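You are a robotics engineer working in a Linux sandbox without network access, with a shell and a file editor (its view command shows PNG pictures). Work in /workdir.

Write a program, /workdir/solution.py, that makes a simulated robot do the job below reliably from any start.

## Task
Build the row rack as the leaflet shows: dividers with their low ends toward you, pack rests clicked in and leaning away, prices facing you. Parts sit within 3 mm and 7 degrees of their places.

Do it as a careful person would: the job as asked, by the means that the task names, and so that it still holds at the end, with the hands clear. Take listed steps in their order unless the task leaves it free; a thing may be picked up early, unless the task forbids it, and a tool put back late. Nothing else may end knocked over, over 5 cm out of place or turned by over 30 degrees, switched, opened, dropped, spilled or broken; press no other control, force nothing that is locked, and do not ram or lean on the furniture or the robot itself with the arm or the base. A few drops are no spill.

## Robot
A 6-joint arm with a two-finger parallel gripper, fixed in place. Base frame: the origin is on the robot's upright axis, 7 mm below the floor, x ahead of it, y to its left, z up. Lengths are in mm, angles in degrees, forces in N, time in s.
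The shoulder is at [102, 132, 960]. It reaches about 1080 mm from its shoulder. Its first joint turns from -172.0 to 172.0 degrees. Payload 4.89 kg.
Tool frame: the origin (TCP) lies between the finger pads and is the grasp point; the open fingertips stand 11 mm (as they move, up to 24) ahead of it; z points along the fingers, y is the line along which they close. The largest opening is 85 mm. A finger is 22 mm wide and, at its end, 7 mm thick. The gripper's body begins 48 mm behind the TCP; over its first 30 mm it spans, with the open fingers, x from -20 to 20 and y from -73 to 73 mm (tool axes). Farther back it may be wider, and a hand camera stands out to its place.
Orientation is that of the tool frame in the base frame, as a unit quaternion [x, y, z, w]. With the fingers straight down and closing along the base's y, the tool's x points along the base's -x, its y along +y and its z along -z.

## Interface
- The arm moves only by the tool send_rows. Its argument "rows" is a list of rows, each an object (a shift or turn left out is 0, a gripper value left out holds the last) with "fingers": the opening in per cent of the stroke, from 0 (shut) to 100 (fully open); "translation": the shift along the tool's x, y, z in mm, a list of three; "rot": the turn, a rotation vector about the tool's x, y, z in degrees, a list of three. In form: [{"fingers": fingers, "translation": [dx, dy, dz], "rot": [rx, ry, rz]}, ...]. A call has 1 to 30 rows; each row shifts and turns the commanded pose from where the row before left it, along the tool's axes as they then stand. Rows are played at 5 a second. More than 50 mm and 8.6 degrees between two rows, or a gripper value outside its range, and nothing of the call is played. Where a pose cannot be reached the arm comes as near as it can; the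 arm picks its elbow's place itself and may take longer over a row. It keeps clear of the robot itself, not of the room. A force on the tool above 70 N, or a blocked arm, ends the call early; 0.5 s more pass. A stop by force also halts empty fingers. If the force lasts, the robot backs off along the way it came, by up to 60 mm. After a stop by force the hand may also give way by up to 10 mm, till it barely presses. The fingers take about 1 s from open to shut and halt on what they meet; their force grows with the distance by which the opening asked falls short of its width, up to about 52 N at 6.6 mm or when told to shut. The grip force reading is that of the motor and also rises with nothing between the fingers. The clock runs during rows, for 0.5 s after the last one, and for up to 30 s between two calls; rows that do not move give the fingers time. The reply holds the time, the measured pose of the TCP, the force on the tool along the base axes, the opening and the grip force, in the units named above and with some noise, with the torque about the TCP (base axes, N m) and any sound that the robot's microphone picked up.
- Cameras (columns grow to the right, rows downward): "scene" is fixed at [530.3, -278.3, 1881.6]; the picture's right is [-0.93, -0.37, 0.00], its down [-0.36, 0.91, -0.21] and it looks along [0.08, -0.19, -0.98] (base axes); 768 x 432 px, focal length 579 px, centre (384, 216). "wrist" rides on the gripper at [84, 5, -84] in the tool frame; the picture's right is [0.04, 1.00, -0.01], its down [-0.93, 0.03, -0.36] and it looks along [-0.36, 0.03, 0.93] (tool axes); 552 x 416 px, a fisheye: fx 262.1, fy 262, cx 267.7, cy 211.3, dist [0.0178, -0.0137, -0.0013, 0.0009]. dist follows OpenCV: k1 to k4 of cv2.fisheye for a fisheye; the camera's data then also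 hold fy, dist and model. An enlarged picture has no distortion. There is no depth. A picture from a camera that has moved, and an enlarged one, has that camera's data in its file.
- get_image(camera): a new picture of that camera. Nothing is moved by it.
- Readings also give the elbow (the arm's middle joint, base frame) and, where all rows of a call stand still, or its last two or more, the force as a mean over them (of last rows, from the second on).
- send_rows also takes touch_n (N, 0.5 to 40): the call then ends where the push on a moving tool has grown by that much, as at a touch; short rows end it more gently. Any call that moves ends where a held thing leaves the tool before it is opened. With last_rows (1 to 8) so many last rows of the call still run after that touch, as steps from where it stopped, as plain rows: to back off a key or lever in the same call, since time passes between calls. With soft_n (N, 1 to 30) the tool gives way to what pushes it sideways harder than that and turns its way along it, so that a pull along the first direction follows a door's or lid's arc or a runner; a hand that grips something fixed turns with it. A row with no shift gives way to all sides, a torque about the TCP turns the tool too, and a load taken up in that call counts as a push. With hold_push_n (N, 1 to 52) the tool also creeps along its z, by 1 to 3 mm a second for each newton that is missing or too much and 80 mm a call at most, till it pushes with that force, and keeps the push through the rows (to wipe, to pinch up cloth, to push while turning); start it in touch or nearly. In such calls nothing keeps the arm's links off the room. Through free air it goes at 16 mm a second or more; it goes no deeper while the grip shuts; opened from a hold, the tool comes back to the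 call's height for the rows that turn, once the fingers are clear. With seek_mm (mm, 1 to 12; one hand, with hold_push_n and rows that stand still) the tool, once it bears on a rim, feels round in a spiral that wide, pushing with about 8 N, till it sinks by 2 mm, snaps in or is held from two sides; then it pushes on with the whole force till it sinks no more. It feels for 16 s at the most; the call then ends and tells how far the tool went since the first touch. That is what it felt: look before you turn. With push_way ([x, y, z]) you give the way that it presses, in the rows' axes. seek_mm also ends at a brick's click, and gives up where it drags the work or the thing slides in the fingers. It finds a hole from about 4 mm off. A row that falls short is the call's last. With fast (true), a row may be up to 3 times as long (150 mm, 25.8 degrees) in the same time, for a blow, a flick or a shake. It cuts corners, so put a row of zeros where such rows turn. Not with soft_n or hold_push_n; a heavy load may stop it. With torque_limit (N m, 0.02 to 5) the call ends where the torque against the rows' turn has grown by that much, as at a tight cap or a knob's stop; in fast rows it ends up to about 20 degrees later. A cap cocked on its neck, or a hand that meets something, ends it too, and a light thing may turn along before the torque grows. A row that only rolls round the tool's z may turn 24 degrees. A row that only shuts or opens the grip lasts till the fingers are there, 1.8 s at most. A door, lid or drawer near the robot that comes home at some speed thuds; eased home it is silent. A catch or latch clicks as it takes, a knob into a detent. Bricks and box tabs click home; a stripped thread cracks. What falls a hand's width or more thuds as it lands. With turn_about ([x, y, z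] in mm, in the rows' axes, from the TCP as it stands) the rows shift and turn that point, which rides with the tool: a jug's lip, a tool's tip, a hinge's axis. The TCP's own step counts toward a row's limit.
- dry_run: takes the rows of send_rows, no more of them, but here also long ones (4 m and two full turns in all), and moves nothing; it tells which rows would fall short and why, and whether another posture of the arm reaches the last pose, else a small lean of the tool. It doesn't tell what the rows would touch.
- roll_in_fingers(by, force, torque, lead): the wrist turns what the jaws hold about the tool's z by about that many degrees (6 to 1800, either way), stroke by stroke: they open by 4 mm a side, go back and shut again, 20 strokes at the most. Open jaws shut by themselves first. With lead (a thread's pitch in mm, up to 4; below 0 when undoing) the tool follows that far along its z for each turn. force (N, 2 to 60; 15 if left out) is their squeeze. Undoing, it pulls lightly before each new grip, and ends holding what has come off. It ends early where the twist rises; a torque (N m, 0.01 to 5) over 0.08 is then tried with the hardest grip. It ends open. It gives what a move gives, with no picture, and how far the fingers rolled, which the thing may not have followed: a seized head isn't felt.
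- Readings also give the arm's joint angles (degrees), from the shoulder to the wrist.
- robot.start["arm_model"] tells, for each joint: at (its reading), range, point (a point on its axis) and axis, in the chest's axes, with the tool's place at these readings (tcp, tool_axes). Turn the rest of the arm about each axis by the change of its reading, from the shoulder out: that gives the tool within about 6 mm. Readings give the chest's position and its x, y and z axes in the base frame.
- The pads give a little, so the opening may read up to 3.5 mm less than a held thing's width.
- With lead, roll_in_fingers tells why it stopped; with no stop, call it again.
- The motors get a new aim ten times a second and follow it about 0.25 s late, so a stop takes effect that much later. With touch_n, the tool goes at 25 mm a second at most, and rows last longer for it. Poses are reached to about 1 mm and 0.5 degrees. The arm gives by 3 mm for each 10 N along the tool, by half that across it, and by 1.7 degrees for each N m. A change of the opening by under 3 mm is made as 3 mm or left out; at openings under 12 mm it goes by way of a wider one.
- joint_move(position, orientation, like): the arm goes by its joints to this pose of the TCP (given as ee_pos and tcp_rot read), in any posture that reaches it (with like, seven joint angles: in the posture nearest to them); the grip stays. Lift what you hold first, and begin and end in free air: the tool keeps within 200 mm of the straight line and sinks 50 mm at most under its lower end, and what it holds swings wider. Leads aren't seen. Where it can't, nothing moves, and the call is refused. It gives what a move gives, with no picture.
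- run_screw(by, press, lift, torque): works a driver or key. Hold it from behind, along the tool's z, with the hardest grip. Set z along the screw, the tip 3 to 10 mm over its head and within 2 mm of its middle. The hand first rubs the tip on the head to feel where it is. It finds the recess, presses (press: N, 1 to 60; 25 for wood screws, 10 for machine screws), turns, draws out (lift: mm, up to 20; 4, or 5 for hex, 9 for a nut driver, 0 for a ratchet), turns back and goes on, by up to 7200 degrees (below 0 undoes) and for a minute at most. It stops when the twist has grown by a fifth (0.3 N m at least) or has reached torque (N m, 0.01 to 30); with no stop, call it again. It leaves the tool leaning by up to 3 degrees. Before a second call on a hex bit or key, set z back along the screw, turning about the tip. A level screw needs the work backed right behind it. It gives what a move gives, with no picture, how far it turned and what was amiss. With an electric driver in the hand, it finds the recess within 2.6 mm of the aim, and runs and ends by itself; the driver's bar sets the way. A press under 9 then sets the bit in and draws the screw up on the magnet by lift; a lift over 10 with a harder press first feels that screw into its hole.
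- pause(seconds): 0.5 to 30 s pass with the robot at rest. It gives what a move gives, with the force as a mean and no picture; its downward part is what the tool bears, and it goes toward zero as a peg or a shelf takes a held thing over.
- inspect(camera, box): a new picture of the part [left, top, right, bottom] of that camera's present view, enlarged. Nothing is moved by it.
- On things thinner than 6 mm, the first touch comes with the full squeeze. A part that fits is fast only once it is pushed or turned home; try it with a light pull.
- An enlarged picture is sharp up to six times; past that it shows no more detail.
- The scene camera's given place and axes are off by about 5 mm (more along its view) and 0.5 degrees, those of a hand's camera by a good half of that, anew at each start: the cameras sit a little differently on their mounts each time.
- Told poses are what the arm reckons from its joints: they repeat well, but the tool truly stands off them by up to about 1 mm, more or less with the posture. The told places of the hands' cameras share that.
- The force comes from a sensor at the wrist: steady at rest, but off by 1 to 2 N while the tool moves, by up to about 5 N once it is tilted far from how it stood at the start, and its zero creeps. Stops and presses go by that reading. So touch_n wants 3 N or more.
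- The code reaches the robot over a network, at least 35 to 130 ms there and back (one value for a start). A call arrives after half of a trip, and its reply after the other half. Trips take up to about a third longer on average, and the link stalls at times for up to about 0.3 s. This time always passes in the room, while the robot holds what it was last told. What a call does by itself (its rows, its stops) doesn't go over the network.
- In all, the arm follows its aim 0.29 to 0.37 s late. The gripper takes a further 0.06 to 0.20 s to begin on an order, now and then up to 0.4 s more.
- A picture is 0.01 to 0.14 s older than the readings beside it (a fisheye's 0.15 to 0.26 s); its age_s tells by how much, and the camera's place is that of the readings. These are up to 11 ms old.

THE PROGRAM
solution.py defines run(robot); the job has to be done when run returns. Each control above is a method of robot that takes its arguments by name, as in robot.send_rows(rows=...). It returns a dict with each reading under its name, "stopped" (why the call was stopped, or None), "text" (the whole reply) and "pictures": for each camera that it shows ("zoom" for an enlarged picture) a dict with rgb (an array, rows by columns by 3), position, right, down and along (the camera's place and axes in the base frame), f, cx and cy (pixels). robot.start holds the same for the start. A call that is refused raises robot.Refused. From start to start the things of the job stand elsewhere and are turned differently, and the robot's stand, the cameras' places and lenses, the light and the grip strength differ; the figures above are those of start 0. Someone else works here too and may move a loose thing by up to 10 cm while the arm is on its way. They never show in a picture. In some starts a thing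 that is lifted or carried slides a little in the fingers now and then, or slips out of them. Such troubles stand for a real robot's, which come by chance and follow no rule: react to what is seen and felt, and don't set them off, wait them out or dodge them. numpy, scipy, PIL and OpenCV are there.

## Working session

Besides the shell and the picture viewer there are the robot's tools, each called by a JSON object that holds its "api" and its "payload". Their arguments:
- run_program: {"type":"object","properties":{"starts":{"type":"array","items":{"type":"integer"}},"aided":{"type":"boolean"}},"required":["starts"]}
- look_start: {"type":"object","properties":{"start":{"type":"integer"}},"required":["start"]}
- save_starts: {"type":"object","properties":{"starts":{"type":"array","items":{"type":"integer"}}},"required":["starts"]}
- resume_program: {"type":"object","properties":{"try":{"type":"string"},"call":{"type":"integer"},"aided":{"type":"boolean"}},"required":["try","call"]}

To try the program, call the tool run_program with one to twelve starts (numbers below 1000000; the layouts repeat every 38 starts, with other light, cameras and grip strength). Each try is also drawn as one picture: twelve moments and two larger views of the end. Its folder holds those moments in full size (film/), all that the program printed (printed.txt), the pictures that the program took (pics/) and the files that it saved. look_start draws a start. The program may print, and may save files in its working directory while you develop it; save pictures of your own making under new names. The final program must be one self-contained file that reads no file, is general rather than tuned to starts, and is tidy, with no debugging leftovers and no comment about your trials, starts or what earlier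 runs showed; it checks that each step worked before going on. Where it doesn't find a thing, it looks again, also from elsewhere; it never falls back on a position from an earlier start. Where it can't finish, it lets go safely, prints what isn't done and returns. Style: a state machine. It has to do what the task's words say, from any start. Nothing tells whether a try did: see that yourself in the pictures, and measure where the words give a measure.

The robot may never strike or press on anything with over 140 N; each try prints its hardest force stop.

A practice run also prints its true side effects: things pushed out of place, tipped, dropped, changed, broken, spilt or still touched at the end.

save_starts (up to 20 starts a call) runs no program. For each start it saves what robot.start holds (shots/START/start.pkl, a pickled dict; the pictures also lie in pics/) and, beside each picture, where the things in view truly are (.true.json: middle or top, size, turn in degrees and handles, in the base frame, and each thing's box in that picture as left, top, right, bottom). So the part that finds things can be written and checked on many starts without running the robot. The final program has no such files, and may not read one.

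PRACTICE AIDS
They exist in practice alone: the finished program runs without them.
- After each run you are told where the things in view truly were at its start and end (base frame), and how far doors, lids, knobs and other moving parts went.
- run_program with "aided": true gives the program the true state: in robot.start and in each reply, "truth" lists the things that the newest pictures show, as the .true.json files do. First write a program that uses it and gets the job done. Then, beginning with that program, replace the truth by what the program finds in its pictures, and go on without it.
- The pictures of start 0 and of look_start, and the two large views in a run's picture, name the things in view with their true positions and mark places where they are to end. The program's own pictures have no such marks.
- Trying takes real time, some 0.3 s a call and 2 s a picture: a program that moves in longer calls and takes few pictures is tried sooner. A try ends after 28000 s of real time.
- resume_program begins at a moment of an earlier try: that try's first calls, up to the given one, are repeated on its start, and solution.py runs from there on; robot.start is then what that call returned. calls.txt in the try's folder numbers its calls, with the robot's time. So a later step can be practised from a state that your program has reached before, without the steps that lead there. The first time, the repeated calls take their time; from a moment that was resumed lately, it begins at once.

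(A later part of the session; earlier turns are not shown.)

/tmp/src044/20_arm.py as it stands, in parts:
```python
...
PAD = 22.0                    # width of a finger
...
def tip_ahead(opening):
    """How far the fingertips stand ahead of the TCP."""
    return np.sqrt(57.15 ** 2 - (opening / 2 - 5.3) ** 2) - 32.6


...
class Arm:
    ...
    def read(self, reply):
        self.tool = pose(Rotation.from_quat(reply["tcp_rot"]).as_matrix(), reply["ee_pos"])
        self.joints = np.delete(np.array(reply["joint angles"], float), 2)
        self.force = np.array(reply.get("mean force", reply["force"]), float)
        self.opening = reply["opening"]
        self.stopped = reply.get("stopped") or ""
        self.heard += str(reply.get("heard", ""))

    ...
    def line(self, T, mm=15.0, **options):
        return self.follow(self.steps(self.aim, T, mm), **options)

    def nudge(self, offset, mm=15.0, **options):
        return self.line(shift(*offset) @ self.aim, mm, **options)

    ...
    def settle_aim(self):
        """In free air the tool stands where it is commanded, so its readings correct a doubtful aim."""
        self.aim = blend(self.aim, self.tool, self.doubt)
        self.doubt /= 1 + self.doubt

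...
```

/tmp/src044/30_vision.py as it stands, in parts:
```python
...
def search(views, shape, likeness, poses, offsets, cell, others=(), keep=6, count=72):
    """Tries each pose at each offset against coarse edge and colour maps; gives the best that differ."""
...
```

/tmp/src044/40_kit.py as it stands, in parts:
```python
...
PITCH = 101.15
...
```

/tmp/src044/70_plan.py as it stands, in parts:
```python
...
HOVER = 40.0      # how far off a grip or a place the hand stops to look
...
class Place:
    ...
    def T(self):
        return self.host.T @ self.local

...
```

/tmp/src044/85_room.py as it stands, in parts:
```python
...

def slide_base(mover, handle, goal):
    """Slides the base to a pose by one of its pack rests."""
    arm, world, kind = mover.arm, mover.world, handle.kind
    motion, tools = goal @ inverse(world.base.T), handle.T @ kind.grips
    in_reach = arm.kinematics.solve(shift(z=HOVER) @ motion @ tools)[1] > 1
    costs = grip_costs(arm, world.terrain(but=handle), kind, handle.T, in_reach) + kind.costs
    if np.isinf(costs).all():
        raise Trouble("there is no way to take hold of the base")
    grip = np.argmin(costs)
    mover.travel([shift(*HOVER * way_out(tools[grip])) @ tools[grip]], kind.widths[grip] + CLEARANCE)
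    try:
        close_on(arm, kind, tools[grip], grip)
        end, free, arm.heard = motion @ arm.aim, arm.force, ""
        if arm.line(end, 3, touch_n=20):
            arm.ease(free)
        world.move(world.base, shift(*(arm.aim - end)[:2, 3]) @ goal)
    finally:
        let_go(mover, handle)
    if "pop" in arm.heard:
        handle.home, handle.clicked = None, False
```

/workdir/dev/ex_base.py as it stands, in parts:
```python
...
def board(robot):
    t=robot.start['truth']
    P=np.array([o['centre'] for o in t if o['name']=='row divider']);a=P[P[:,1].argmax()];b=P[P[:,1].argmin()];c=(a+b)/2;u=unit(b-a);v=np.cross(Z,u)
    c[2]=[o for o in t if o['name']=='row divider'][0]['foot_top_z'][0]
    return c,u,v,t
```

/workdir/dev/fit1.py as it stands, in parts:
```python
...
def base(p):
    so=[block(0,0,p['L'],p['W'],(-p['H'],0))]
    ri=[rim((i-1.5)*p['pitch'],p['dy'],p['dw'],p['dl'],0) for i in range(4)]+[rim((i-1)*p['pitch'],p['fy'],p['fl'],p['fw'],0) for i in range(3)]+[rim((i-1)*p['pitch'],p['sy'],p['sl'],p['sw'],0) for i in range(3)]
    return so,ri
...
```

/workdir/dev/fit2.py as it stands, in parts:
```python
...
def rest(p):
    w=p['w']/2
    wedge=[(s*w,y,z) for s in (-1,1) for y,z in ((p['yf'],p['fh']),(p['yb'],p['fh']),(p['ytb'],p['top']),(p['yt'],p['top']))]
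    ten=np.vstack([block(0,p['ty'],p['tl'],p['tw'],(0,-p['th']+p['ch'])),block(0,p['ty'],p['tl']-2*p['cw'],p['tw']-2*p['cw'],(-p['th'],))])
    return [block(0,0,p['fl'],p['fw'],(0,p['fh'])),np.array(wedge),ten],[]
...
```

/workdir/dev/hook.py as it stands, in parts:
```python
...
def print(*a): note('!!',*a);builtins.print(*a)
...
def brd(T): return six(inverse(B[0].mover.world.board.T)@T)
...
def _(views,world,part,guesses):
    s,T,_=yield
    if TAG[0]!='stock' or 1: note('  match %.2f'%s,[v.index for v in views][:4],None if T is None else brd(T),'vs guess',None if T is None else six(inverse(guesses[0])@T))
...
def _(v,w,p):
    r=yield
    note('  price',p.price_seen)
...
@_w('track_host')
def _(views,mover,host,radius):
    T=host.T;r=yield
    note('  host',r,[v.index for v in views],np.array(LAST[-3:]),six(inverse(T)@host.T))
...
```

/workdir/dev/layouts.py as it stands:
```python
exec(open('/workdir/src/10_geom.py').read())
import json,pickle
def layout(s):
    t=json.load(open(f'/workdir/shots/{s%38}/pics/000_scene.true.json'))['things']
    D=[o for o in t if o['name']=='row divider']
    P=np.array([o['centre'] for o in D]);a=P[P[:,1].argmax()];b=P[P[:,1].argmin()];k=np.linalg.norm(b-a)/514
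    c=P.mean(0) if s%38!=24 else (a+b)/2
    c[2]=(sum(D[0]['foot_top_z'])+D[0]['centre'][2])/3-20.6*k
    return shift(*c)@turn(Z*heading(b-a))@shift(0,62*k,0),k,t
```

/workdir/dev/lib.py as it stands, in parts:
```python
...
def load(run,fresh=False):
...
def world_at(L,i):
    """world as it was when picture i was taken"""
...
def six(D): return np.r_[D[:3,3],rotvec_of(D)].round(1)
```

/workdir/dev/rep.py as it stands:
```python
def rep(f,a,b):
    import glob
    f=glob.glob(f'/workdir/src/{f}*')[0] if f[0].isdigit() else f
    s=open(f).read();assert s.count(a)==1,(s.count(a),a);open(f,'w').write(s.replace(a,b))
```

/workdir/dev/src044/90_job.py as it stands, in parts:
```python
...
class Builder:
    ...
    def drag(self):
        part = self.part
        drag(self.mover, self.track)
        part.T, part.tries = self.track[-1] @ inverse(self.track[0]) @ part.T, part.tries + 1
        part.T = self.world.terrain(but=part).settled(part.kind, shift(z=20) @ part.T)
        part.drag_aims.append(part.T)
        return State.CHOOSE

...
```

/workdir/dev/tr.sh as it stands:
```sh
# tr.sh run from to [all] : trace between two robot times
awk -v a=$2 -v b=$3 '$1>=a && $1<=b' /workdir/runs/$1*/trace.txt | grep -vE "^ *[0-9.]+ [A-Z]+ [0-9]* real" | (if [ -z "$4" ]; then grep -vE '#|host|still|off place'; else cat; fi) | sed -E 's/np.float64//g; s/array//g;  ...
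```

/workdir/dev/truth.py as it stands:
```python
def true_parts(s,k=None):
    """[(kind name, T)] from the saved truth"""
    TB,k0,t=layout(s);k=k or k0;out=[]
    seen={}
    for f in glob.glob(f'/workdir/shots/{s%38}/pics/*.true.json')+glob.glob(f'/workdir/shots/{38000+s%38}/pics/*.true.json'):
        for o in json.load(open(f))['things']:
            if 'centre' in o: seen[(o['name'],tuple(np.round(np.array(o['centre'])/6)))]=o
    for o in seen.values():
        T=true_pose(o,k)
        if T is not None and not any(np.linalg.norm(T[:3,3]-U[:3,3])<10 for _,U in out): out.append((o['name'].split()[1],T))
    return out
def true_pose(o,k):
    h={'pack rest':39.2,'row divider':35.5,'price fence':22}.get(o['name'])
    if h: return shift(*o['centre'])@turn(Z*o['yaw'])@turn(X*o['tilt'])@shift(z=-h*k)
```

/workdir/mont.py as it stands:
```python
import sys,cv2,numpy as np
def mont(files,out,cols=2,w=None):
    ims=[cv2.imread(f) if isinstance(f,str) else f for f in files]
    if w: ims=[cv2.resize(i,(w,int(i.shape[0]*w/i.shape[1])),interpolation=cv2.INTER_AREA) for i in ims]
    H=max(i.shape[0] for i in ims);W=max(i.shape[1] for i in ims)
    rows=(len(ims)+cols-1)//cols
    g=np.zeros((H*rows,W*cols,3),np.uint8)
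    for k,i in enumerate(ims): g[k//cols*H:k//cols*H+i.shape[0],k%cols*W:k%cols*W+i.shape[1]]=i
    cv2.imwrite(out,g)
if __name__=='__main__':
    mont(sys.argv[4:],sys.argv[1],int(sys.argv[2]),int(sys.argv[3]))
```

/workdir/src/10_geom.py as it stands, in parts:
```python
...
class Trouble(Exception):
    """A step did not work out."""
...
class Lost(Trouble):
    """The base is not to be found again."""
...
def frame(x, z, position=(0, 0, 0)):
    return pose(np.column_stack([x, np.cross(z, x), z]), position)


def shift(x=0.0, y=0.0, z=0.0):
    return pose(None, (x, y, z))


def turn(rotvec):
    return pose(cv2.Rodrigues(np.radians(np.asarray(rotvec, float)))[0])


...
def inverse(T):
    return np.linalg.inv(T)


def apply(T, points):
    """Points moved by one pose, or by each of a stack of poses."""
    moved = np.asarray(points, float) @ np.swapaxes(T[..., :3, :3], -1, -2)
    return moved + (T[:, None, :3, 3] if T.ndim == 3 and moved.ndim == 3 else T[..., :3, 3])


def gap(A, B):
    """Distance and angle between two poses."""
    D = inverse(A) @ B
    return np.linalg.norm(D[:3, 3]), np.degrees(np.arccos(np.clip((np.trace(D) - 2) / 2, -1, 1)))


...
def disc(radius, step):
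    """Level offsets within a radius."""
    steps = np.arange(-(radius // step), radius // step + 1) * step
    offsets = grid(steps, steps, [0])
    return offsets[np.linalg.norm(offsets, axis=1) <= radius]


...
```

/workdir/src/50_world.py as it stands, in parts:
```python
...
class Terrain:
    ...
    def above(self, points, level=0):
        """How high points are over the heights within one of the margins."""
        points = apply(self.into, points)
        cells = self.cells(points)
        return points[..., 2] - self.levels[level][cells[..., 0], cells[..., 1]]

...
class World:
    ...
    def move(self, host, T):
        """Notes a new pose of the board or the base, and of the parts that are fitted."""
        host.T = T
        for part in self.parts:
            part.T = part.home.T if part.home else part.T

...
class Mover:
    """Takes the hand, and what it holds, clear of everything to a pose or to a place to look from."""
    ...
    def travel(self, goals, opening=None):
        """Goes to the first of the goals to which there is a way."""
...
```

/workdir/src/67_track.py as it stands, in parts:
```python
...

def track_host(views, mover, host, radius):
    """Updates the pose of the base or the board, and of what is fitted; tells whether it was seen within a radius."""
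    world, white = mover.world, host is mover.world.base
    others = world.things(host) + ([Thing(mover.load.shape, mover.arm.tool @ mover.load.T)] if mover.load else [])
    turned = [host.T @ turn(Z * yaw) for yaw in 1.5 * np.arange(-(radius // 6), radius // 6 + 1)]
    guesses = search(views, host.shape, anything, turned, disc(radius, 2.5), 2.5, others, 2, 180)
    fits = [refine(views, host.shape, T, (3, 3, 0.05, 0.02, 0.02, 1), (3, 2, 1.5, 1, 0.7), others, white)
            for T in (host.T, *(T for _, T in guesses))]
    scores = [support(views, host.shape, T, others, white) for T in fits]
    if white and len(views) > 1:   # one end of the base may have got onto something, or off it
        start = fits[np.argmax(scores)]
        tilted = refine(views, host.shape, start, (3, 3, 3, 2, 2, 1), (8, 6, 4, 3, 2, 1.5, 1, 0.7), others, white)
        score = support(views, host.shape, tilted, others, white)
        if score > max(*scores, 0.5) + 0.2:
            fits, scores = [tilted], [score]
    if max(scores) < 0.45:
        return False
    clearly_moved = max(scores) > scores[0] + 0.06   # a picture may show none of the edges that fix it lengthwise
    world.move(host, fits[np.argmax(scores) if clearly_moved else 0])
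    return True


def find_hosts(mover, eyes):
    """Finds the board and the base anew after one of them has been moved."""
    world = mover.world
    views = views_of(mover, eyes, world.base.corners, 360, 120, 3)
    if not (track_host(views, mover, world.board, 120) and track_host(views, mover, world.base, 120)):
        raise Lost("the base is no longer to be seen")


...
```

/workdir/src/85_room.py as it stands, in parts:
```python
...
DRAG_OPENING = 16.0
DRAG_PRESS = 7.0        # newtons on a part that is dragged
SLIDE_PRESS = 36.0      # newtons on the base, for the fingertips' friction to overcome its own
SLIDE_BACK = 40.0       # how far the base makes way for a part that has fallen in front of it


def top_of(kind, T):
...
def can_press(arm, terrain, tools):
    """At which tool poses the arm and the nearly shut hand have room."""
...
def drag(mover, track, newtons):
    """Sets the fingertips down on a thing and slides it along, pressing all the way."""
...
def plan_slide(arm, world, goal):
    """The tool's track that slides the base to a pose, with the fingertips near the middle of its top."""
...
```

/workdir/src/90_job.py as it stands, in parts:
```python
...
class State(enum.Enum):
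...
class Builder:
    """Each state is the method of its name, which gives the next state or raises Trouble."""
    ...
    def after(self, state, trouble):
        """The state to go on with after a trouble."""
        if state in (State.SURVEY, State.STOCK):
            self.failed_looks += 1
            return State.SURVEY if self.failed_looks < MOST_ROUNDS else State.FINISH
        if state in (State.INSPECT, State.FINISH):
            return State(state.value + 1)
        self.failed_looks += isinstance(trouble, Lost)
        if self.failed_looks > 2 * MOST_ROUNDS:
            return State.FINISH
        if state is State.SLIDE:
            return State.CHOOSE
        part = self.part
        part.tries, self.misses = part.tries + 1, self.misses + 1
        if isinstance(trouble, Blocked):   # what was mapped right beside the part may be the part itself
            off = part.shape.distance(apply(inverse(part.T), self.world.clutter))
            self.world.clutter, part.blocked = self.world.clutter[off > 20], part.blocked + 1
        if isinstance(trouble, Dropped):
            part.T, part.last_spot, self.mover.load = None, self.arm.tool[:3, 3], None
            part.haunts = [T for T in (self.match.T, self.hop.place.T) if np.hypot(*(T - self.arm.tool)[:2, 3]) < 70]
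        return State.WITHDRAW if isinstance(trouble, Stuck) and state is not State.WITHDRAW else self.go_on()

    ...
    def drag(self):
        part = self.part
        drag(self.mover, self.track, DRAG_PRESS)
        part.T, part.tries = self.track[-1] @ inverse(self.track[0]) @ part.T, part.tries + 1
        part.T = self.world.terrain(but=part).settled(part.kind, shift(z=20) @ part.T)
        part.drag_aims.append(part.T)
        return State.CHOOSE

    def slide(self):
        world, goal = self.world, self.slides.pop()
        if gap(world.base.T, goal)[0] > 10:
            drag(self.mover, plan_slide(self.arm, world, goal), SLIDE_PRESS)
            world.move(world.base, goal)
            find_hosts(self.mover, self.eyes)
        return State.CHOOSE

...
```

{"api": "run_program", "payload": {"starts": [152023,152011,152020,152006]}}

```text
start 152023: the program ran to its end; ended at 402 s after 293 calls; force stops 0; side effects: none; picture: runs/045_start152023/film.png
truly, at the start (base frame, mm): row divider middle [745.0, 429.0, 795.0], turned 169.0 degrees; row divider middle [736.0, 383.0, 795.0], turned 169.0 degrees; row divider middle [660.0, -23.0, 795.0], turned 169.0 degrees; row divider middle [651.0, -69.0, 795.0], turned 169.0 degrees; price fence middle [585.0, 88.0, 779.0], turned 78.0 degrees; price fence middle [598.0, 183.0, 779.0], turned 71.0 degrees; price fence middle [641.0, 310.0, 781.0], turned 79.0 degrees; pack rest middle [900.0, 427.0, 764.0], turned 56.0 degrees; pack rest middle [816.0, -254.0, 755.0], turned 22.0 degrees; pack rest middle [418.0, -242.0, 771.0], turned 49.0 degrees; row rack parts board middle [726.0, 175.0, 761.0], turned -101.0 degrees; row rack base middle [758.0, 169.0, 765.0], turned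 -101.0 degrees; glue shelf middle [393.0, 267.0, 759.0], turned 160.0 degrees
truly, at the end (base frame, mm): row divider middle [745.0, 429.0, 795.0], turned 169.0 degrees; row divider middle [737.0, 383.0, 795.0], turned 169.0 degrees; row divider middle [660.0, -23.0, 795.0], turned 169.0 degrees; row divider middle [652.0, -69.0, 795.0], turned 169.0 degrees; price fence middle [585.0, 88.0, 779.0], turned 78.0 degrees; price fence middle [598.0, 183.0, 779.0], turned 71.0 degrees; price fence middle [642.0, 310.0, 781.0], turned 79.0 degrees; pack rest middle [900.0, 427.0, 764.0], turned 56.0 degrees; pack rest middle [816.0, -254.0, 755.0], turned 22.0 degrees; pack rest middle [758.0, 68.0, 803.0], turned -100.0 degrees; glue shelf middle [393.0, 267.0, 759.0], turned 160.0 degrees; row rack parts board middle [726.0, 175.0, 761.0], turned -101.0 degrees; row rack base middle [758.0, 169.0, 765.0], turned -100.0 degrees; stand plinth middle [472.0, -286.0, 806.0], turned 58.0 degrees
step 1 base [ 0.1  0.1 -0.  -0.1 -0.   0.1] board [ 757.   168.9  774.1   -0.1    0.  -100.5]
step 2 base [ 0.1 -0.2 -0.1 -0.1 -0.   0.1] board [ 757.   168.9  774.1   -0.1    0.  -100.5]
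step 3 base [-0.1 -0.8 -0.1 -0.1 -0.   0.3] board [ 757.7  168.6  774.2   -0.1    0.  -100.6]
step 4 base [-0.1 -0.8 -0.1 -0.1 -0.   0.3] board [ 757.7  168.6  774.2   -0.1    0.  -100.6]
step 5 base [-0.  -0.8 -0.1 -0.1 -0.   0.3] board [ 757.6  168.5  774.2   -0.1   -0.  -100.6]
step 6 base [-0.  -0.8 -0.1 -0.1 -0.   0.3] board [ 757.6  168.5  774.2   -0.1   -0.  -100.6]
Not fitted: pack rest, pack rest, divider, divider, divider, divider, fence, fence, fence

start 152011: the program ran to its end; ended at 444 s after 323 calls; force stops 0; side effects: none; picture: runs/045_start152011/film.png
truly, at the start (base frame, mm): row divider middle [800.0, -312.0, 783.0], turned -44.0 degrees; row divider middle [767.0, -346.0, 783.0], turned -44.0 degrees; row divider middle [474.0, -648.0, 783.0], turned -44.0 degrees; row divider middle [440.0, -682.0, 783.0], turned -44.0 degrees; price fence middle [562.0, -440.0, 769.0], turned -134.0 degrees; price fence middle [478.0, -525.0, 769.0], turned -134.0 degrees; price fence middle [645.0, -355.0, 769.0], turned -134.0 degrees; pack rest middle [967.0, -380.0, 742.0], turned 56.0 degrees; pack rest middle [540.0, -816.0, 750.0], turned -44.0 degrees; pack rest middle [322.0, -674.0, 742.0], turned 2.0 degrees
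truly, at the end (base frame, mm): row divider middle [800.0, -313.0, 783.0], turned -44.0 degrees; row divider middle [767.0, -347.0, 783.0], turned -44.0 degrees; row divider middle [474.0, -648.0, 783.0], turned -44.0 degrees; row divider middle [440.0, -682.0, 783.0], turned -44.0 degrees; price fence middle [562.0, -440.0, 769.0], turned -134.0 degrees; price fence middle [478.0, -525.0, 769.0], turned -134.0 degrees; price fence middle [645.0, -355.0, 769.0], turned -134.0 degrees; pack rest middle [967.0, -380.0, 742.0], turned 56.0 degrees; pack rest middle [540.0, -816.0, 750.0], turned -44.0 degrees; pack rest middle [755.0, -472.0, 795.0], turned -132.0 degrees
step 1 base [-0.3 -0.7 11.2  4.  -3.  -0.4] board [ 663.7 -539.6  761.8    0.1   -0.  -134.1]
step 2 base [-0.1 -0.9 11.1  4.  -3.  -0.6] board [ 663.7 -539.6  761.8    0.1   -0.  -134.1]
SLIDE: the part slipped out of the fingers
step 3 base [-0.1 -0.9 11.1  4.  -3.  -0.6] board [ 663.7 -539.6  761.8    0.1   -0.  -134.1]
step 4 base [-0.1 -0.9 11.1  4.  -3.  -0.6] board [ 663.7 -539.6  761.8    0.1   -0.  -134.1]
step 5 base [-16.7  67.1  10.3  -3.7  -3.3  22.2] board [ 664.7 -540.3  761.9    0.    -0.  -134.2]
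step 6 base [-8.3  1.8 11.5  0.  -4.4  2.3] board [ 664.6 -540.1  761.9    0.    -0.1 -134.2]
Not fitted: pack rest, pack rest, divider, divider, divider, divider, fence, fence, fence

start 152020: the program ran to its end; ended at 472 s after 328 calls; force stops 0; side effects: none; picture: runs/045_start152020/film.png
truly, at the start (base frame, mm): row divider middle [921.0, -196.0, 779.0], turned 136.0 degrees; row divider middle [887.0, -231.0, 779.0], turned 136.0 degrees; row divider middle [589.0, -545.0, 779.0], turned 136.0 degrees; row divider middle [556.0, -581.0, 779.0], turned 136.0 degrees; price fence middle [678.0, -331.0, 765.0], turned 46.0 degrees; price fence middle [763.0, -241.0, 765.0], turned 46.0 degrees; price fence middle [593.0, -420.0, 765.0], turned 46.0 degrees; pack rest middle [1013.0, -169.0, 738.0], turned 134.0 degrees; pack rest middle [670.0, -602.0, 754.0], turned 92.0 degrees; pack rest middle [436.0, -499.0, 742.0], turned 130.0 degrees; row rack parts board middle [760.0, -408.0, 743.0], turned -134.0 degrees; row rack base middle [785.0, -432.0, 748.0], turned -134.0 degrees
truly, at the end (base frame, mm): row divider middle [921.0, -196.0, 779.0], turned 136.0 degrees; row divider middle [888.0, -232.0, 779.0], turned 136.0 degrees; row divider middle [590.0, -545.0, 779.0], turned 136.0 degrees; row divider middle [556.0, -581.0, 779.0], turned 136.0 degrees; price fence middle [678.0, -331.0, 765.0], turned 46.0 degrees; price fence middle [763.0, -242.0, 765.0], turned 46.0 degrees; price fence middle [593.0, -420.0, 765.0], turned 46.0 degrees; pack rest middle [1013.0, -169.0, 738.0], turned 134.0 degrees; pack rest middle [721.0, -530.0, 788.0], turned -134.0 degrees; pack rest middle [436.0, -499.0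, 742.0], turned 130.0 degrees
step 1 base [ 0.2 -0.9 -0.  -0.1  0.1 -0.1] board [ 785.8 -432.1  756.5    0.     0.1 -133.5]
step 2 base [ 0.4 -1.1  0.1 -0.1  0.  -0.2] board [ 785.8 -432.1  756.5    0.     0.1 -133.5]
step 3 base [-104.1    0.3   -0.2   -0.1    0.    -0.1] board [ 785.3 -431.3  756.5    0.1    0.1 -133.5]
SLIDE: the part slipped out of the fingers
step 4 base [-104.1    0.3   -0.2   -0.1    0.    -0.1] board [ 785.3 -431.3  756.5    0.1    0.1 -133.5]
step 5 base [10.5  1.2 -0.1 -0.1  0.  -0. ] board [ 785.1 -431.7  756.6    0.1    0.1 -133.6]
SLIDE: the part slipped out of the fingers
step 6 base [10.5  1.2 -0.1 -0.1  0.  -0. ] board [ 785.1 -431.7  756.6    0.1    0.1 -133.6]
Not fitted: pack rest, pack rest, divider, divider, divider, divider, fence, fence, fence

start 152006: the program ran to its end; ended at 435 s after 330 calls; force stops 0; side effects: none; picture: runs/045_start152006/film.png
truly, at the start (base frame, mm): row divider middle [769.0, -342.0, 788.0], turned 131.0 degrees; row divider middle [734.0, -372.0, 788.0], turned 131.0 degrees; row divider middle [426.0, -637.0, 788.0], turned 131.0 degrees; row divider middle [391.0, -668.0, 788.0], turned 131.0 degrees; price fence middle [441.0, -520.0, 775.0], turned -139.0 degrees; price fence middle [529.0, -445.0, 775.0], turned -139.0 degrees; price fence middle [616.0, -369.0, 775.0], turned 41.0 degrees; pack rest middle [854.0, -377.0, 755.0], turned -45.0 degrees; pack rest middle [490.0, -830.0, 754.0], turned -99.0 degrees; pack rest middle [265.0, -645.0, 749.0], turned 75.0 degrees; row rack parts board middle [598.0, -526.0, 754.0], turned -139.0 degrees; row rack base middle [619.0, -550.0, 759.0], turned -139.0 degrees
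truly, at the end (base frame, mm): row divider middle [770.0, -342.0, 788.0], turned 131.0 degrees; row divider middle [735.0, -372.0, 788.0], turned 131.0 degrees; row divider middle [426.0, -638.0, 788.0], turned 131.0 degrees; row divider middle [391.0, -668.0, 788.0], turned 131.0 degrees; price fence middle [441.0, -521.0, 775.0], turned -139.0 degrees; price fence middle [529.0, -445.0, 775.0], turned -139.0 degrees; price fence middle [617.0, -370.0, 775.0], turned 41.0 degrees; pack rest middle [854.0, -377.0, 755.0], turned -45.0 degrees; pack rest middle [491.0, -831.0, 754.0], turned -99.0 degrees; pack rest middle [706.0, -500.0, 796.0], turned -139.0 degrees
step 1 base [-0.7  0.8  0.1 -0.  -0.   0.2] board [ 619.  -550.3  766.3   -0.    -0.1 -139.3]
step 2 base [-1.2  1.1 -0.  -0.  -0.   0.4] board [ 619.  -550.3  766.3   -0.    -0.1 -139.3]
step 3 base [-0.5 -0.2  0.1 -0.   0.   0.3] board [ 620.6 -550.7  766.3   -0.    -0.1 -139.1]
step 4 base [-0.5 -0.2  0.1 -0.   0.   0.3] board [ 620.6 -550.7  766.3   -0.    -0.1 -139.1]
step 5 base [-0.5 -0.2  0.1 -0.  -0.   0.2] board [ 620.8 -551.   766.3   -0.    -0.1 -139.1]
step 6 base [-0.5 -0.2  0.1 -0.  -0.   0.2] board [ 620.8 -551.   766.3   -0.    -0.1 -139.1]
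Not fitted: pack rest, pack rest, divider, divider, divider, divider, fence, fence, fence
```

```bash
cd /workdir && for s in 152020 152006 152011; do echo == $s; awk '/step 1/{p=1} p' runs/045_start$s/trace.txt | grep -vE "match|still|load|step" | sed -E 's/ +/ /g; s/stopped in row/st/' | cut -c1-120 | (if [ $s = 152020 ]; then head -50; else grep -E "touch_n': 15|hold_push|host" ; fi); done
```

```text
== 152020
 314.6 CHOOSE 0 real 453
 314.6 LOCATE 0 real 453
 324.1 JUDGE 0 real 463
 324.1 host True [81, 80, 79] [0.2 0.64 0.98] [ 0.1 -0. 0. -0. -0. -0. ]
 324.1 off place [-0.2 0.5 1.1 0. -0.1 0.1]
 324.1 PLAN 0 real 464
 324.1 plan 0 grip 646 w 35 cost 0 tilt 0 -> home [104. 19. -10.] tilt 0 0.3s
 324.1 TAKE 0 real 464
 334.3 #263 13 {'touch_n': 6} [ 0.4 -0.2 0.8] F [-0.3 -0.1 0.8] o 47.3 
 335.7 #264 1 [ 0.4 -0.2 1. ] F [-0.3 -0.1 1. ] o 35.6 
 337.5 #265 4 {'touch_n': 15} [ 0. 0.1 18.5] F [-0.3 -0.1 -0.1] o 35.1 pop
 337.5 took [-0.2 0. 1. 0. 0. 0. ]
 337.5 PUT 0 real 476
 339.6 host True [83] [0.96 0.96 0.69] [ 0.2 -0.2 0. -0. -0. -0. ]
 341.4 #270 3 [ 0. -0.4 33. ] F [-0.1 -0. 0.4] o 35.1 
 343.2 #271 5 {'touch_n': 8} [-0. 0.3 14.8] F [ 0.2 -0.2 0.7] o 35.1 
 345.5 #272 11 {'touch_n': 6} [-0. 0.1 2.2] F [-0.5 -0.4 1.2] o 35.1 st 8: the force on the tool ch 
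 345.5 lower True [ 0.3 0.2 2.2 0. -0.3 0.1]
 347.2 #273 5 {'hold_push_n': 20} [0.2 0.6 2. ] F [-1.6 1.4 15.8] o 35.1 
 349.0 #274 5 {'hold_push_n': 30} [-0. 0.3 1.1] F [-2.2 2.4 27.4] o 35.1 snap
 350.4 #275 3 [-0. 0.3 1.1] F [ 1.2 -0.4 6.2] o 35.1 
 351.8 #276 3 [-0. 0.3 1.1] F [ 2.2 -1.3 2.6] o 35.1 
 353.1 #277 3 [-0. 0.3 1.1] F [ 0. -0.2 1.2] o 35.1 
 353.1 click True
 354.4 #278 1 [0.1 0.4 1.1] F [-0.3 0. 0.7] o 47.3 
 356.6 #279 7 [ 0.4 -0.2 40.6] F [-0.5 -0.1 -0. ] o 47.3 
 356.6 CHOOSE 0 real 502
 356.6 LOCATE 0 real 502
 364.8 JUDGE 0 real 512
 364.8 host True [85, 86, 87] [0.44 0.44 0.98] [-0.1 -0. 0. -0. -0. -0. ]
 364.8 off place [ 0. 0.5 0.7 -0.2 0.1 0.7]
 364.8 SLIDE 0 real 512
 373.6 #291 17 {'touch_n': 4} F [-0.4 0.3 1.5] o 16.4 st 13: the force on the tool c 
 379.0 #292 23 {'hold_push_n': 36} F [-13.6 13.3 35.2] o 15.1 
 391.1 host True [88, 89, 90] [0.86 0.86 0.59] [-0.3 -0.9 0.1 0. 0. -0.1]
 391.1 host True [88, 89, 90] [0.7 0.68 0.69] [-104.6 -39.9 -0.2 -0. -0. -0. ]
 391.1 SLIDE 0 real 547
 408.3 #305 18 {'touch_n': 4} F [-0.1 0.1 1.3] o 16.1 st 14: the force on the tool c 
 414.4 #306 23 {'hold_push_n': 36} F [12.8 16.2 35.6] o 14.8 
 415.5 #307 8 F [-0.4 0. 0.2] o 16.1 st 3: the held thing left the 
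 415.5 !! SLIDE: the part slipped out of the fingers
 415.5 SLIDE 0 real 570
 423.4 #310 18 {'touch_n': 4} F [-0.1 -0.2 1.4] o 16.1 st 14: the force on the tool c 
 429.4 #311 23 {'hold_push_n': 22} F [-1.7 9.2 21.2] o 13.3 
 441.6 host True [91, 92, 93] [0.84 0.84 0.59] [ 0.5 0.2 0.1 -0. 0. -0. ]
 441.6 host True [91, 92, 93] [0.95 0.69 0.9 ] [ 10.5 -38.7 0. -0. 0. -0. ]
 441.6 SLIDE 0 real 606
 459.2 #324 18 {'touch_n': 4} F [-0.1 0. 1.3] o 16.1 st 13: the force on the tool c 
 465.2 #325 23 {'hold_push_n': 22} F [-4. -2.8 21.8] o 16.9 
 466.2 #326 7 F [0. 0.6 0. ] o 16.1 st 3: the held thing left the 
== 152006
 323.6 host True [81, 79, 80] [0.99 0.53 0.99] [ 0.2 0.2 -0. -0. -0. -0. ]
 334.7 #276 4 {'touch_n': 15} [ 0.1 -0.1 17.7] F [ 0.1 -0.2 -0.3] o 33.6 pop
 336.9 host True [83] [0.96 0.96 0.09] [-1.1 -0.3 -0. -0. -0. 0. ]
 343.9 #284 5 {'hold_push_n': 20} [0.3 1. 1. ] F [-2. 1.5 15.9] o 33.6 
 345.5 #285 5 {'hold_push_n': 30} [0.4 1.2 1. ] F [-2. 2.4 27.6] o 33.6 
 347.2 #286 5 {'hold_push_n': 40} [0.4 1. 0. ] F [-5.6 6. 37.2] o 33.1 snap
 363.9 host True [87, 85, 86] [0.98 0.44 0.98] [ 0.4 0.3 -0. 0. 0. 0.2]
 379.0 #304 23 {'hold_push_n': 36} F [-12.4 14.1 35.2] o 15.1 
 390.0 host True [88, 89, 90] [0.79 0.79 0.56] [-1. 1.3 0. 0. -0. 0.2]
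 390.0 host True [88, 89, 90] [0.96 0.7 0.96] [ -0.7 -39.7 0.1 0. 0. 0.2]
 411.4 #318 23 {'hold_push_n': 22} F [-8.5 9.7 22.2] o 16.1 
 422.4 host True [91, 92, 93] [0.79 0.79 0.56] [ 0.1 0.3 0. -0. 0. -0. ]
 422.4 host True [91, 92, 93] [0.96 0.69 0.96] [ -0.7 -39.4 0.1 0. 0. 0.1]
== 152011
 309.6 host True [81, 79, 80] [0.94 0.76 0.97] [-0.2 0.6 -0. 0. -0. 0.1]
 324.0 #264 4 {'touch_n': 15} [ 0.3 -0. 17.5] F [ 0.2 0.5 -1. ] o 34.5 pop
 325.9 host True [83] [0.96 0.96 0.68] [-0.3 -0.3 0. 0. 0. -0.3]
 333.2 #272 5 {'hold_push_n': 20} [-0.3 2.3 -2. ] F [ 0.1 2.9 14.3] o 34.5 
 334.9 #273 5 {'hold_push_n': 30} [-0.3 3.7 -3.5] F [ 0.1 3.5 26. ] o 34.5 
 336.5 #274 5 {'hold_push_n': 40} [-1.2 4.5 -4.8] F [ 1.9 6.6 35.9] o 34.5 snap
 354.1 host True [85, 86, 87] [0.5 0.55 0.97] [ 0.7 -0.6 -0. 0. -0. -0. ]
 369.3 #292 23 {'hold_push_n': 36} F [-7.7 11.2 35.8] o 14.1 
 382.4 #297 23 {'hold_push_n': 22} F [-7.3 6.5 21.8] o 14.1 
 394.1 host True [88, 89, 90] [0.84 0.84 0.64] [-0.2 1.3 0. -0. -0. -0. ]
 394.1 host True [88, 89, 90] [0.53 0.57 0.95] [-17.3 28.7 -4.7 -7. 0.4 22.8]
 417.0 #311 23 {'hold_push_n': 22} F [11.1 -2.9 21.8] o 16.5 
 429.9 host True [91, 92, 93] [0.84 0.84 0.65] [-0.1 -0.2 0. -0. -0. -0. ]
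 429.9 host True [91, 92, 93] [0.77 0.5 0.98] [-8.3 3.5 0.5 -3.9 -1.4 2.8]
```

```bash
cd /workdir && sed -n 249,292p src/30_vision.py; grep -n "def survey" -B62 -A32 src/60_survey.py
```

```text
def search(views, shape, likeness, poses, offsets, cell, others=(), keep=6, count=72):
    """Tries each pose at each offset against coarse edge and colour maps; gives the best that differ."""
    poses = np.asarray(poses)
    middles = apply(poses, shape.middle)
    middle = middles.mean(axis=0)
    inner = shape.points[np.linspace(0, len(shape.points) - 1, count // 3).astype(int)]
    inner = apply(poses, 0.6 * inner + 0.4 * shape.points.mean(axis=0))
    batches = np.array_split(np.arange(len(poses)), len(poses) // 64 + 1)
    counted = np.full((len(poses), len(offsets)), count / 3, np.float32)
    total = 255 * UNSEEN * counted
    for view in views:
        uv = view.project(middle + offsets)
        inside = np.flatnonzero(np.all((uv > 0) & (uv < view.size), axis=1))
        if not len(inside):
            continue
        focus = middle + offsets[inside].mean(axis=0)
        pixels = max(cell * view.magnification(focus), 0.8)
        known = [outline_in(view, other.shape, other.T, [o for o in others if o is not other])[2] for other in others]
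        maps = view.evidence(likeness, pixels, np.vstack([np.zeros((0, 2)), *known]))
        stride = np.array([1, maps.shape[2]])
        tiles = np.round((middle + offsets[inside] - focus) / min(0.18 * np.linalg.norm(focus - view.eye), 100 * cell))
        groups = [inside[np.all(tiles == tile, axis=1)] for tile in np.unique(tiles, axis=0)]
        for members, batch in itertools.product(groups, batches):
            here = offsets[members].mean(axis=0)
            salience = shape.salience(apply(inverse(poses[batch]), view.eye - here)[:, None]).cumsum(axis=1)
            chosen = np.array([np.searchsorted(row, (np.arange(count) + 0.5) / count * row[-1]) for row in salience])
            probes = np.concatenate([apply(poses[batch], shape.points[chosen]), inner[batch]], axis=1) + here
            at = view.project(probes)
            along = view.project(apply(poses[batch], (shape.points + shape.tangents)[chosen]) + here) - at[:, :count]
            layer = np.full(at.shape[:2], BINS)
            layer[:, :count] = np.round(np.arctan2(along[..., 0], -along[..., 1]) * BINS / np.pi) % BINS
            cells = layer * maps[0].size + np.round(at / pixels + BORDER).astype(int) @ stride
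            moves = view.project(middles[batch, None] + offsets[members]) - view.project(middles[batch, None] + here)
            moves = np.round(moves / pixels).astype(int) @ stride
            for i, shown in enumerate(view.shows(probes, others)):
                total[batch[i], members] += maps.take(cells[i, shown, None] + moves[i], mode="clip").sum(0, np.uint16)
                counted[batch[i], members] += shown.sum()
    scores, best = total / counted / 255, []
    while len(best) < keep and scores.max() > 0:
        i, j = np.unravel_index(scores.argmax(), scores.shape)
        best.append((float(scores[i, j]), shift(*offsets[j]) @ poses[i]))
        turned = np.abs(poses[:, :3, :3] - poses[i, :3, :3]).max(axis=(1, 2))
        scores[np.ix_(turned < 0.3, np.linalg.norm(offsets - offsets[j], axis=1) < 4 * cell)] = 0
    return best
37-
38-
39-def sight_base(view, shape, near, radius):
40-    """The base's edge points (at scale 1) and their pixels, from a fit to this view alone; None without a match."""
41-    guesses = [shift(*farther * (near[:3, 3] - view.eye)) @ near @ turn(Z * yaw)
42-               for farther in np.linspace(-1, 1, 21) * radius / 350 for yaw in (-1.5, 0, 1.5)]
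43-    fits = [refine([view], shape, T, (9, 9, 9, 2, 2, 2), (6, 4, 3, 2, 1.5, 1, 0.7), white=True)
44-            for _, T in search([view], shape, brightness, guesses, disc(radius, 2.5), 2.5, keep=5, count=180)]
45-    scores = [support([view], shape, T, white=True) for T in fits]
46-    if max(scores) < 0.73:
47-        return None
48-    chosen, _, uv, _ = outline_in(view, shape, fits[np.argmax(scores)], ())
49-    return view, shape.points[chosen] / shape.scale, uv
50-
51-
52-def sight_pads(view):
53-    """The edge points of the open fingers' pads and their pixels in a wrist picture; None without a match."""
54-    tool, view.in_front, view.spheres = view.in_front[0].T, [], np.zeros((0, 3))
55-    fits = [refine([view], OPEN_PADS, tool @ shift(*off), (3, 3, 3, 0.01, 0.01, 0.01), (3, 2, 1.5, 1, 0.7, 0.5))
56-            for off in grid((-4, 0, 4), [0], range(-9, 10, 3))]
57-    scores = [support([view], OPEN_PADS, T, slack=0.3) for T in fits]
58-    if max(scores) < 0.68:
59-        return None
60-    chosen, _, uv, _ = outline_in(view, OPEN_PADS, fits[np.argmax(scores)], ())
61-    return view, apply(tool, OPEN_PADS.points[chosen]), uv
62-
63-
64-def calibrate(eyes, sightings, pads, base):
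65-    """Fits the base's pose and scale together with the way both cameras sit."""
66-    wrist, scene = eyes.mounts["wrist"], eyes.mounts["scene"]
67-    base, sigma = levelled(base), np.array((50, 50, 50, 2, 2, 5, 0.04, *WRIST_PLAY, *SCENE_PLAY))
68-
69-    def misses(x):
70-        rows = [x / sigma]
71-        placed = [(view, apply(base @ twist(x), points * (1 + x[6])), uv)
72-                  for view, points, uv in filter(None, sightings)]
73-        for view, points, uv in (*placed, *filter(None, pads)):
74-            camera = view.told @ twist(x[7:13] if view.mount is wrist else x[13:])
75-            rows.append(0.4 * (view.project(points, camera) - uv).ravel() / view.magnification(points.mean(axis=0)))
76-        return np.concatenate(rows)
77-
78-    best = least_squares(misses, np.zeros(len(sigma)), x_scale=sigma).x
79-    if misses(best).std() > 0.25:
80-        raise Trouble("the pictures of the base do not agree")
81-    wrist[:], scene[:] = best[7:13], best[13:]
82-    return base @ twist(best), 1 + best[6]
83-
84-
85-def place_board(world, views):
86-    """Finds the board round about the base, which need not lie square or flat on it."""
87-    board = world.board
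88-    guesses = [board.T @ shift(z=z) @ turn(Z * yaw) for z in (0, -4, -8, -12, -16) for yaw in range(-6, 7)]
89-    fits = [refine(views, board.shape, T, LEVEL, (4, 3, 2, 1.5, 1), [world.base])
90-            for _, T in search(views, board.shape, anything, guesses, disc(24, 3), 3, [world.base], 2, 180)]
91-    board.T = max(fits, key=lambda T: support(views, board.shape, T, [world.base]))
92-
93-
94-def from_above(world, point, distance, yaw, lean=0):
95-    """A tool pose with the wrist camera about that far from a point, on the builder's side of the fingers."""
96-    return pose(world.board.T[:3, :3], point) @ turn(Z * yaw) @ frame(-Y, -Z) @ turn(-Y * lean) @ shift(z=85 - distance)
97-
98-
99:def survey(mover, eyes, first_yaw):
100-    """Finds the base and the board, and calibrates the cameras on the base."""
101-    base = spot_base(eyes.whole_scene(), mover.kinematics.origin)
102-    if base is None:
103-        raise Trouble("the base is not to be seen")
104-    world = mover.world = World(base, 1.0)
105-    views = [eyes.zoom("scene", world.base.corners)]
106-    sightings, pads = [sight_base(views[0], world.base.shape, base, 10)], []
107-    for yaw, lean, distance in ((0, 18, 320), (80, 0, 280), (-10, 36, 260), (-90, 18, 280)):
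108-        middle, doubt = world.base.middle, 20 if any(sightings[1:]) else 55
109-        mover.look_at(middle, distance, like=from_above(world, middle, distance, first_yaw + yaw, lean))
110-        views.append(eyes.zoom("wrist", world.base.corners, doubt))
111-        sightings = [sighting or sight_base(view, world.base.shape, world.base.T, doubt)
112-                     for sighting, view in itertools.zip_longest(sightings, views)]
113-        pads.append(sight_pads(eyes.zoom("wrist", apply(mover.arm.tool, OPEN_PADS.corners), 6)))
114-        world = mover.world = World(*calibrate(eyes, sightings, pads, world.base.T))
115-    if not sightings[0] or sightings.count(None) > 1:
116-        raise Trouble("too few pictures show the base")
117-    white = apply(world.base.T, grid(range(-140, 141, 7), range(-35, 51, 7), [0]))
118-    for tint in eyes.tints.values():
119-        rgb = np.vstack([view.colours(white[view.shows(white)]) for view in views if view.tint is tint])
120-        rgb = rgb[rgb.max(axis=1) <= max(245, np.percentile(rgb.max(axis=1), 30))]
121-        tint *= np.median(rgb / rgb.mean(axis=1, keepdims=True).clip(1), axis=0)
122-    place_board(world, views)
123-    return world, views
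```

```bash
cd /workdir && cp dev/src044/85_room.py src/85_room.py && python - <<'E'
exec(open('dev/rep.py').read())
s=open('src/85_room.py').read()
s=s[:s.index('def slide_base')]+'''def slide_base(mover, distance):
    """Pushes the base back or forth with the fingertips: by its edge, or else by the foot of its middle pack rest."""
    arm, world, terrain = mover.arm, mover.world, mover.world.terrain()
    way, up = np.sign(distance) * world.base.T[:3, 1], world.base.T[:3, 2]
    faces = apply(world.base.T, world.scale * PUSH_POINTS)
    tools = np.array([frame(way, -up, face - 5 * way) @ turn(Y * 8) @ shift(-PAD / 2, 0, -tip_ahead(DRAG_OPENING))
                      @ turn(Z * flip) for face in faces for flip in (180, 0)])
    good = can_press(arm, terrain, tools) & can_press(arm, terrain, shift(*distance * way + 80 * Z) @ tools)
    tools = tools[good & (terrain.above(faces + 3 * way) < 0).repeat(2)]
    if not len(tools):
        raise Trouble("there is no room to push the base")
    mover.travel([shift(z=HOVER + 20) @ tools[0]], DRAG_OPENING)
    start, arm.heard = arm.aim, ""
    if arm.line(tools[0], 4, touch_n=4):
        arm.line(start)
        raise Trouble("the fingertips met something on the way to the base")
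    arm.nudge((abs(distance) + 6) * way, 3, touch_n=20)
    world.move(world.base, shift(*way * ((arm.tool - tools[0])[:3, 3] @ way - 5)) @ world.base.T)
    arm.nudge(-8 * way)
    arm.nudge((HOVER + 20) * Z)
    arm.settle_aim()
    for part in world.parts:
        if "pop" in arm.heard and part.home and part.fast and abs(part.home.local[0, 3]) < PITCH / 2:
            part.home, part.fast = None, False
'''
open('src/85_room.py','w').write(s)
rep('85','''SLIDE_BACK = 40.0       # how far the base makes way for a part that has fallen in front of it
''','''SLIDE_BACK = 40.0       # how far the base makes way for a part that has fallen in front of it
PUSH_POINTS = np.array([(0, -63.1, -6.5), (0, 63.1, -6.5), (0, 3.6, 5)])
''')
rep('90','''        drag(self.mover, self.track, DRAG_PRESS)''','''        drag(self.mover, self.track)''')
rep('90','''        world, goal = self.world, self.slides.pop()
        if gap(world.base.T, goal)[0] > 10:
            drag(self.mover, plan_slide(self.arm, world, goal), SLIDE_PRESS)
            world.move(world.base, goal)
''','''        distance = (inverse(self.world.base.T) @ self.slides.pop())[1, 3]
        if abs(distance) > 8:
            slide_base(self.mover, distance)
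''')
rep('90','''        if isinstance(trouble, Dropped):''','''        if isinstance(trouble, Dropped) and self.mover.load:''')
E
cat > dev/t_host.py <<'E'
exec(open('/workdir/dev/lib.py').read())
rng=np.random.default_rng(0)
for run,idxs in (('045_start152020',(88,91)),('045_start152006',(88,)),('044_start152028',(216,)),('044_start152023',(208,))):
  L=load(run)
  for i in idxs:
    views=[L['view'](j) for j in range(i,i+3)]
    for k in range(3):
      w,p=world_at(L,i-1 if run<'045' or i==88 else 87);m=Mover(L['arm'],L['eyes']);m.world=w
      host=w.base if k<2 else w.board;T0=host.T
      w.move(host,T0@shift(*rng.uniform(-65,65,2))@turn(Z*rng.uniform(-10,10)))
      t=time.time();r=track_host(views,m,host,120)
      print(run,i,k,r,six(inverse(T0)@host.T),'%.0fs'%(time.time()-t))
E
python dev/t_host.py
```

```text
045_start152020 88 0 True [-0.7  0.2  0.1  0.   0.   0. ] 3s
045_start152020 88 1 True [-0.7  0.2  0.   0.   0.   0. ] 3s
045_start152020 88 2 False [13.9 29.8  0.  -0.  -0.   0.9] 6s
045_start152020 91 0 True [10.2  1.5 -0.1 -0.   0.   0. ] 3s
045_start152020 91 1 True [10.2  1.5  0.1 -0.   0.   0. ] 3s
045_start152020 91 2 True [ 0.2 -0.8  0.1  0.   0.  -0.1] 6s
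045_start152006 88 0 True [0.1 0.4 0.  0.  0.  0.2] 3s
045_start152006 88 1 True [0.1 0.4 0.  0.  0.  0.2] 3s
045_start152006 88 2 True [-1.2  1.6 -0.   0.  -0.   0.2] 6s
044_start152028 216 0 True [-0.9 37.1  0.1  0.  -0.   0.6] 3s
044_start152028 216 1 True [-0.9 37.1  0.1  0.  -0.   0.6] 3s
044_start152028 216 2 True [14.9 -1.  -0.   0.   0.  -0. ] 6s
044_start152023 208 0 True [ 0.1  2.5 -0.1  0.   0.   0.5] 4s
044_start152023 208 1 True [ 0.1  2.5 -0.   0.   0.   0.5] 4s
044_start152023 208 2 True [ 0.7  8.8  0.1 -0.  -0.   0. ] 6s
```

```bash
cd /workdir && python - <<'E'
exec(open('dev/rep.py').read())
rep('67','''    turned = [host.T @ turn(Z * yaw) for yaw in 1.5 * np.arange(-(radius // 6), radius // 6 + 1)]
    guesses = search(views, host.shape, anything, turned, disc(radius, 2.5), 2.5, others, 2, 180)
''','''    turned = np.array([host.T @ turn(Z * yaw) for yaw in 1.5 * np.arange(-(radius // 6), radius // 6 + 1)])
    guesses = [guess for off in disc(radius, 24) for guess in search(
        views, host.shape, anything, shift(*off) @ turned, disc(min(radius, 17), 2.5), 2.5, others, 2, 180)]
    guesses = sorted(guesses, key=lambda guess: -guess[0])[:6]
''')
E
grep -n "def evidence" -A22 src/30_vision.py; timeout 550 python dev/t_host.py
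```

```text
75:    def evidence(self, likeness, cell, known):
76-        """Coarse maps (0 to 255) of the edges in each direction, and last of a likeness, in cells of some pixels.
77-
78-        Edges at the known pixels belong to other things and count no more than those that are out of sight.
79-        """
80-        def shrink(image):
81-            image = cv2.GaussianBlur(image, (0, 0), max(0.45 * cell, 0.6))
82-            size = tuple(np.ceil(self.size / cell).astype(int).tolist())
83-            return cv2.warpAffine(image, np.eye(2, 3) / cell, size, borderMode=cv2.BORDER_REPLICATE)
84-
85-        tone = shrink(self.tone)
86-        gx, gy = (cv2.Sobel(tone, cv2.CV_32F, *order) / 4 for order in ((1, 0), (0, 1)))
87-        xx, xy, yy = dot(gx, gx), dot(gx, gy), dot(gy, gy)
88-        strength = np.sqrt(np.hypot(xx - yy, 2 * xy))
89-        strength = np.maximum(strength - 0.75 * cv2.GaussianBlur(strength, (0, 0), 1.5), 0)
90-        strength = strength / (strength + 0.45)
91-        taken = np.zeros(strength.shape, np.uint8)
92-        taken[tuple(np.minimum(np.round(known[:, ::-1] / cell), np.array(taken.shape) - 1).astype(int).T)] = 1
93-        strength = np.where(cv2.dilate(taken, None), np.minimum(strength, UNSEEN), strength)
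94-        direction = np.arctan2(2 * xy, xx - yy) / 2
95-        maps = [strength * np.cos(direction - np.pi * b / BINS) ** 8 for b in range(BINS)]
96-        maps = [np.maximum(m, 0.7 * cv2.dilate(m, None)) for m in maps] + [likeness(shrink(self.rgb) / self.tint)]
97-        maps = np.pad(maps, ((0, 0), (BORDER, BORDER), (BORDER, BORDER)), constant_values=UNSEEN)
045_start152020 88 0 True [-0.7  0.2  0.   0.   0.   0. ] 23s
045_start152020 88 1 True [-0.7  0.2  0.  -0.   0.   0. ] 27s
045_start152020 88 2 True [-0.3 -0.9  0.   0.   0.  -0.1] 35s
045_start152020 91 0 True [10.2  1.5 -0.1 -0.   0.   0. ] 25s
045_start152020 91 1 True [10.3  1.5  0.1 -0.   0.   0. ] 21s
045_start152020 91 2 True [ 0.2 -0.8  0.1  0.   0.  -0.1] 36s
045_start152006 88 0 True [0.1 0.4 0.  0.  0.  0.2] 29s
045_start152006 88 1 True [0.1 0.4 0.  0.  0.  0.2] 30s
045_start152006 88 2 True [-0.9  1.1  0.   0.   0.   0.2] 37s
044_start152028 216 0 True [-0.9 37.1  0.1  0.  -0.   0.6] 32s
044_start152028 216 1 True [-0.9 37.1  0.1  0.  -0.   0.6] 29s
044_start152028 216 2 True [ 2.8 -0.9 -0.   0.  -0.  -0. ] 38s
044_start152023 208 0 True [ 0.1  2.5 -0.1  0.   0.   0.5] 41s
044_start152023 208 1 True [ 0.1  2.5 -0.   0.   0.   0.5] 39s
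044_start152023 208 2 True [ 0.8  0.3  0.   0.  -0.  -0.1] 44s
```

```bash
cd /workdir && python - <<'E'
exec(open('dev/rep.py').read())
rep('67','''def track_host(views, mover, host, radius):''','''def track_host(views, mover, host, radius, least=0.45):''')
rep('67','''    if max(scores) < 0.45:''','''    if max(scores) < least:''')
rep('67','''    if not (track_host(views, mover, world.board, 120) and track_host(views, mover, world.base, 120)):
        raise Lost("the base is no longer to be seen")''','''    for host in (world.board, world.base):
        if not (track_host(views, mover, host, 12, 0.78) or track_host(views, mover, host, 120)):
            raise Lost("the base is no longer to be seen")''')
rep('/workdir/dev/hook.py','def _(views,mover,host,radius):','def _(views,mover,host,*a):')
E
cat > dev/slidetest.py <<'E'

STEP=[0];_choose=Builder.choose;_free=free_homes
def free_homes(*a): return sorted(_free(*a),key=lambda h:abs(h.local[0,3]))[:1]
def _c(self):
    global PUSH_POINTS
    w=self.world;done=[p for p in w.parts if p.home]
    if not done: return _choose(self)
    STEP[0]+=1;n=STEP[0];print('step',n,'base',brd(w.base.T),'board',six(w.board.T))
    if n==1: self.orig=w.base.T
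    if n>4: return State.FINISH
    if n==3: PUSH_POINTS=PUSH_POINTS[1:]
    self.slides=[self.orig@shift(y=40*(n%2==1))];return State.SLIDE
Builder.choose=_c
E
cat > /tmp/t.py <<'E'
exec(open('/workdir/dev/lib.py').read())
class Stop(Exception): pass
for run,i in (('044_start152028',215),('044_start152023',207),('044_start152020',-1),('044_start152006',-1),('044_start152015',-1),('044_start152000',-1),('044_start152017',-1)):
    L=load(run);w,p=world_at(L,i+(i>0));m=Mover(L['arm'],L['eyes']);m.world=w
    def tr(goals,o): print('  ',six(inverse(w.base.T)@shift(z=-60)@goals[0]));raise Stop
    m.travel=tr;print(run,six(inverse(w.board.T)@w.base.T))
    for dy in (40,-40):
        w.move(w.base,w.board.T@shift(y=20-dy/2))
        try: slide_base(m,dy)
        except Stop: pass
        except Trouble as e: print(e)
E
python /tmp/t.py
```

```text
044_start152028 [-0.8 38.8  0.2  0.  -0.  -0.2]
   [   0.   -81.9   16.3 -123.1  123.1    8.6]
there is no room to push the base
044_start152023 [-1.   3.9 -0.1 -0.1 -0.1  0.1]
   [   0.   -81.3   16.3 -123.1  123.1    8.6]
   [   0.    81.3   16.3  123.1 -123.1    8.6]
044_start152020 [-0.4 -0.6 -0.2 -0.1 -0.   0. ]
   [   0.   -84.2   16.  -123.1  123.1    8.6]
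there is no room to push the base
044_start152006 [-1.  -2.9  0.  -0.   0.   0.3]
   [   0.   -80.5   16.4 -123.1  123.1    8.6]
there is no room to push the base
044_start152015 [ 0.   2.1 -0.  -0.1  0.  -0.2]
   [   0.   -83.4   16.1 -123.1  123.1    8.6]
   [  -0.    83.4   16.1  123.1 -123.1    8.6]
044_start152000 [-0.3 -0.3 -0.2 -0.   0.   0. ]
   [   0.   -81.6   16.3 -123.1  123.1    8.6]
there is no room to push the base
044_start152017 [-0.5 -1.2 -0.1 -0.  -0.   0.1]
   [   0.   -84.4   16.  -123.1  123.1    8.6]
there is no room to push the base
```

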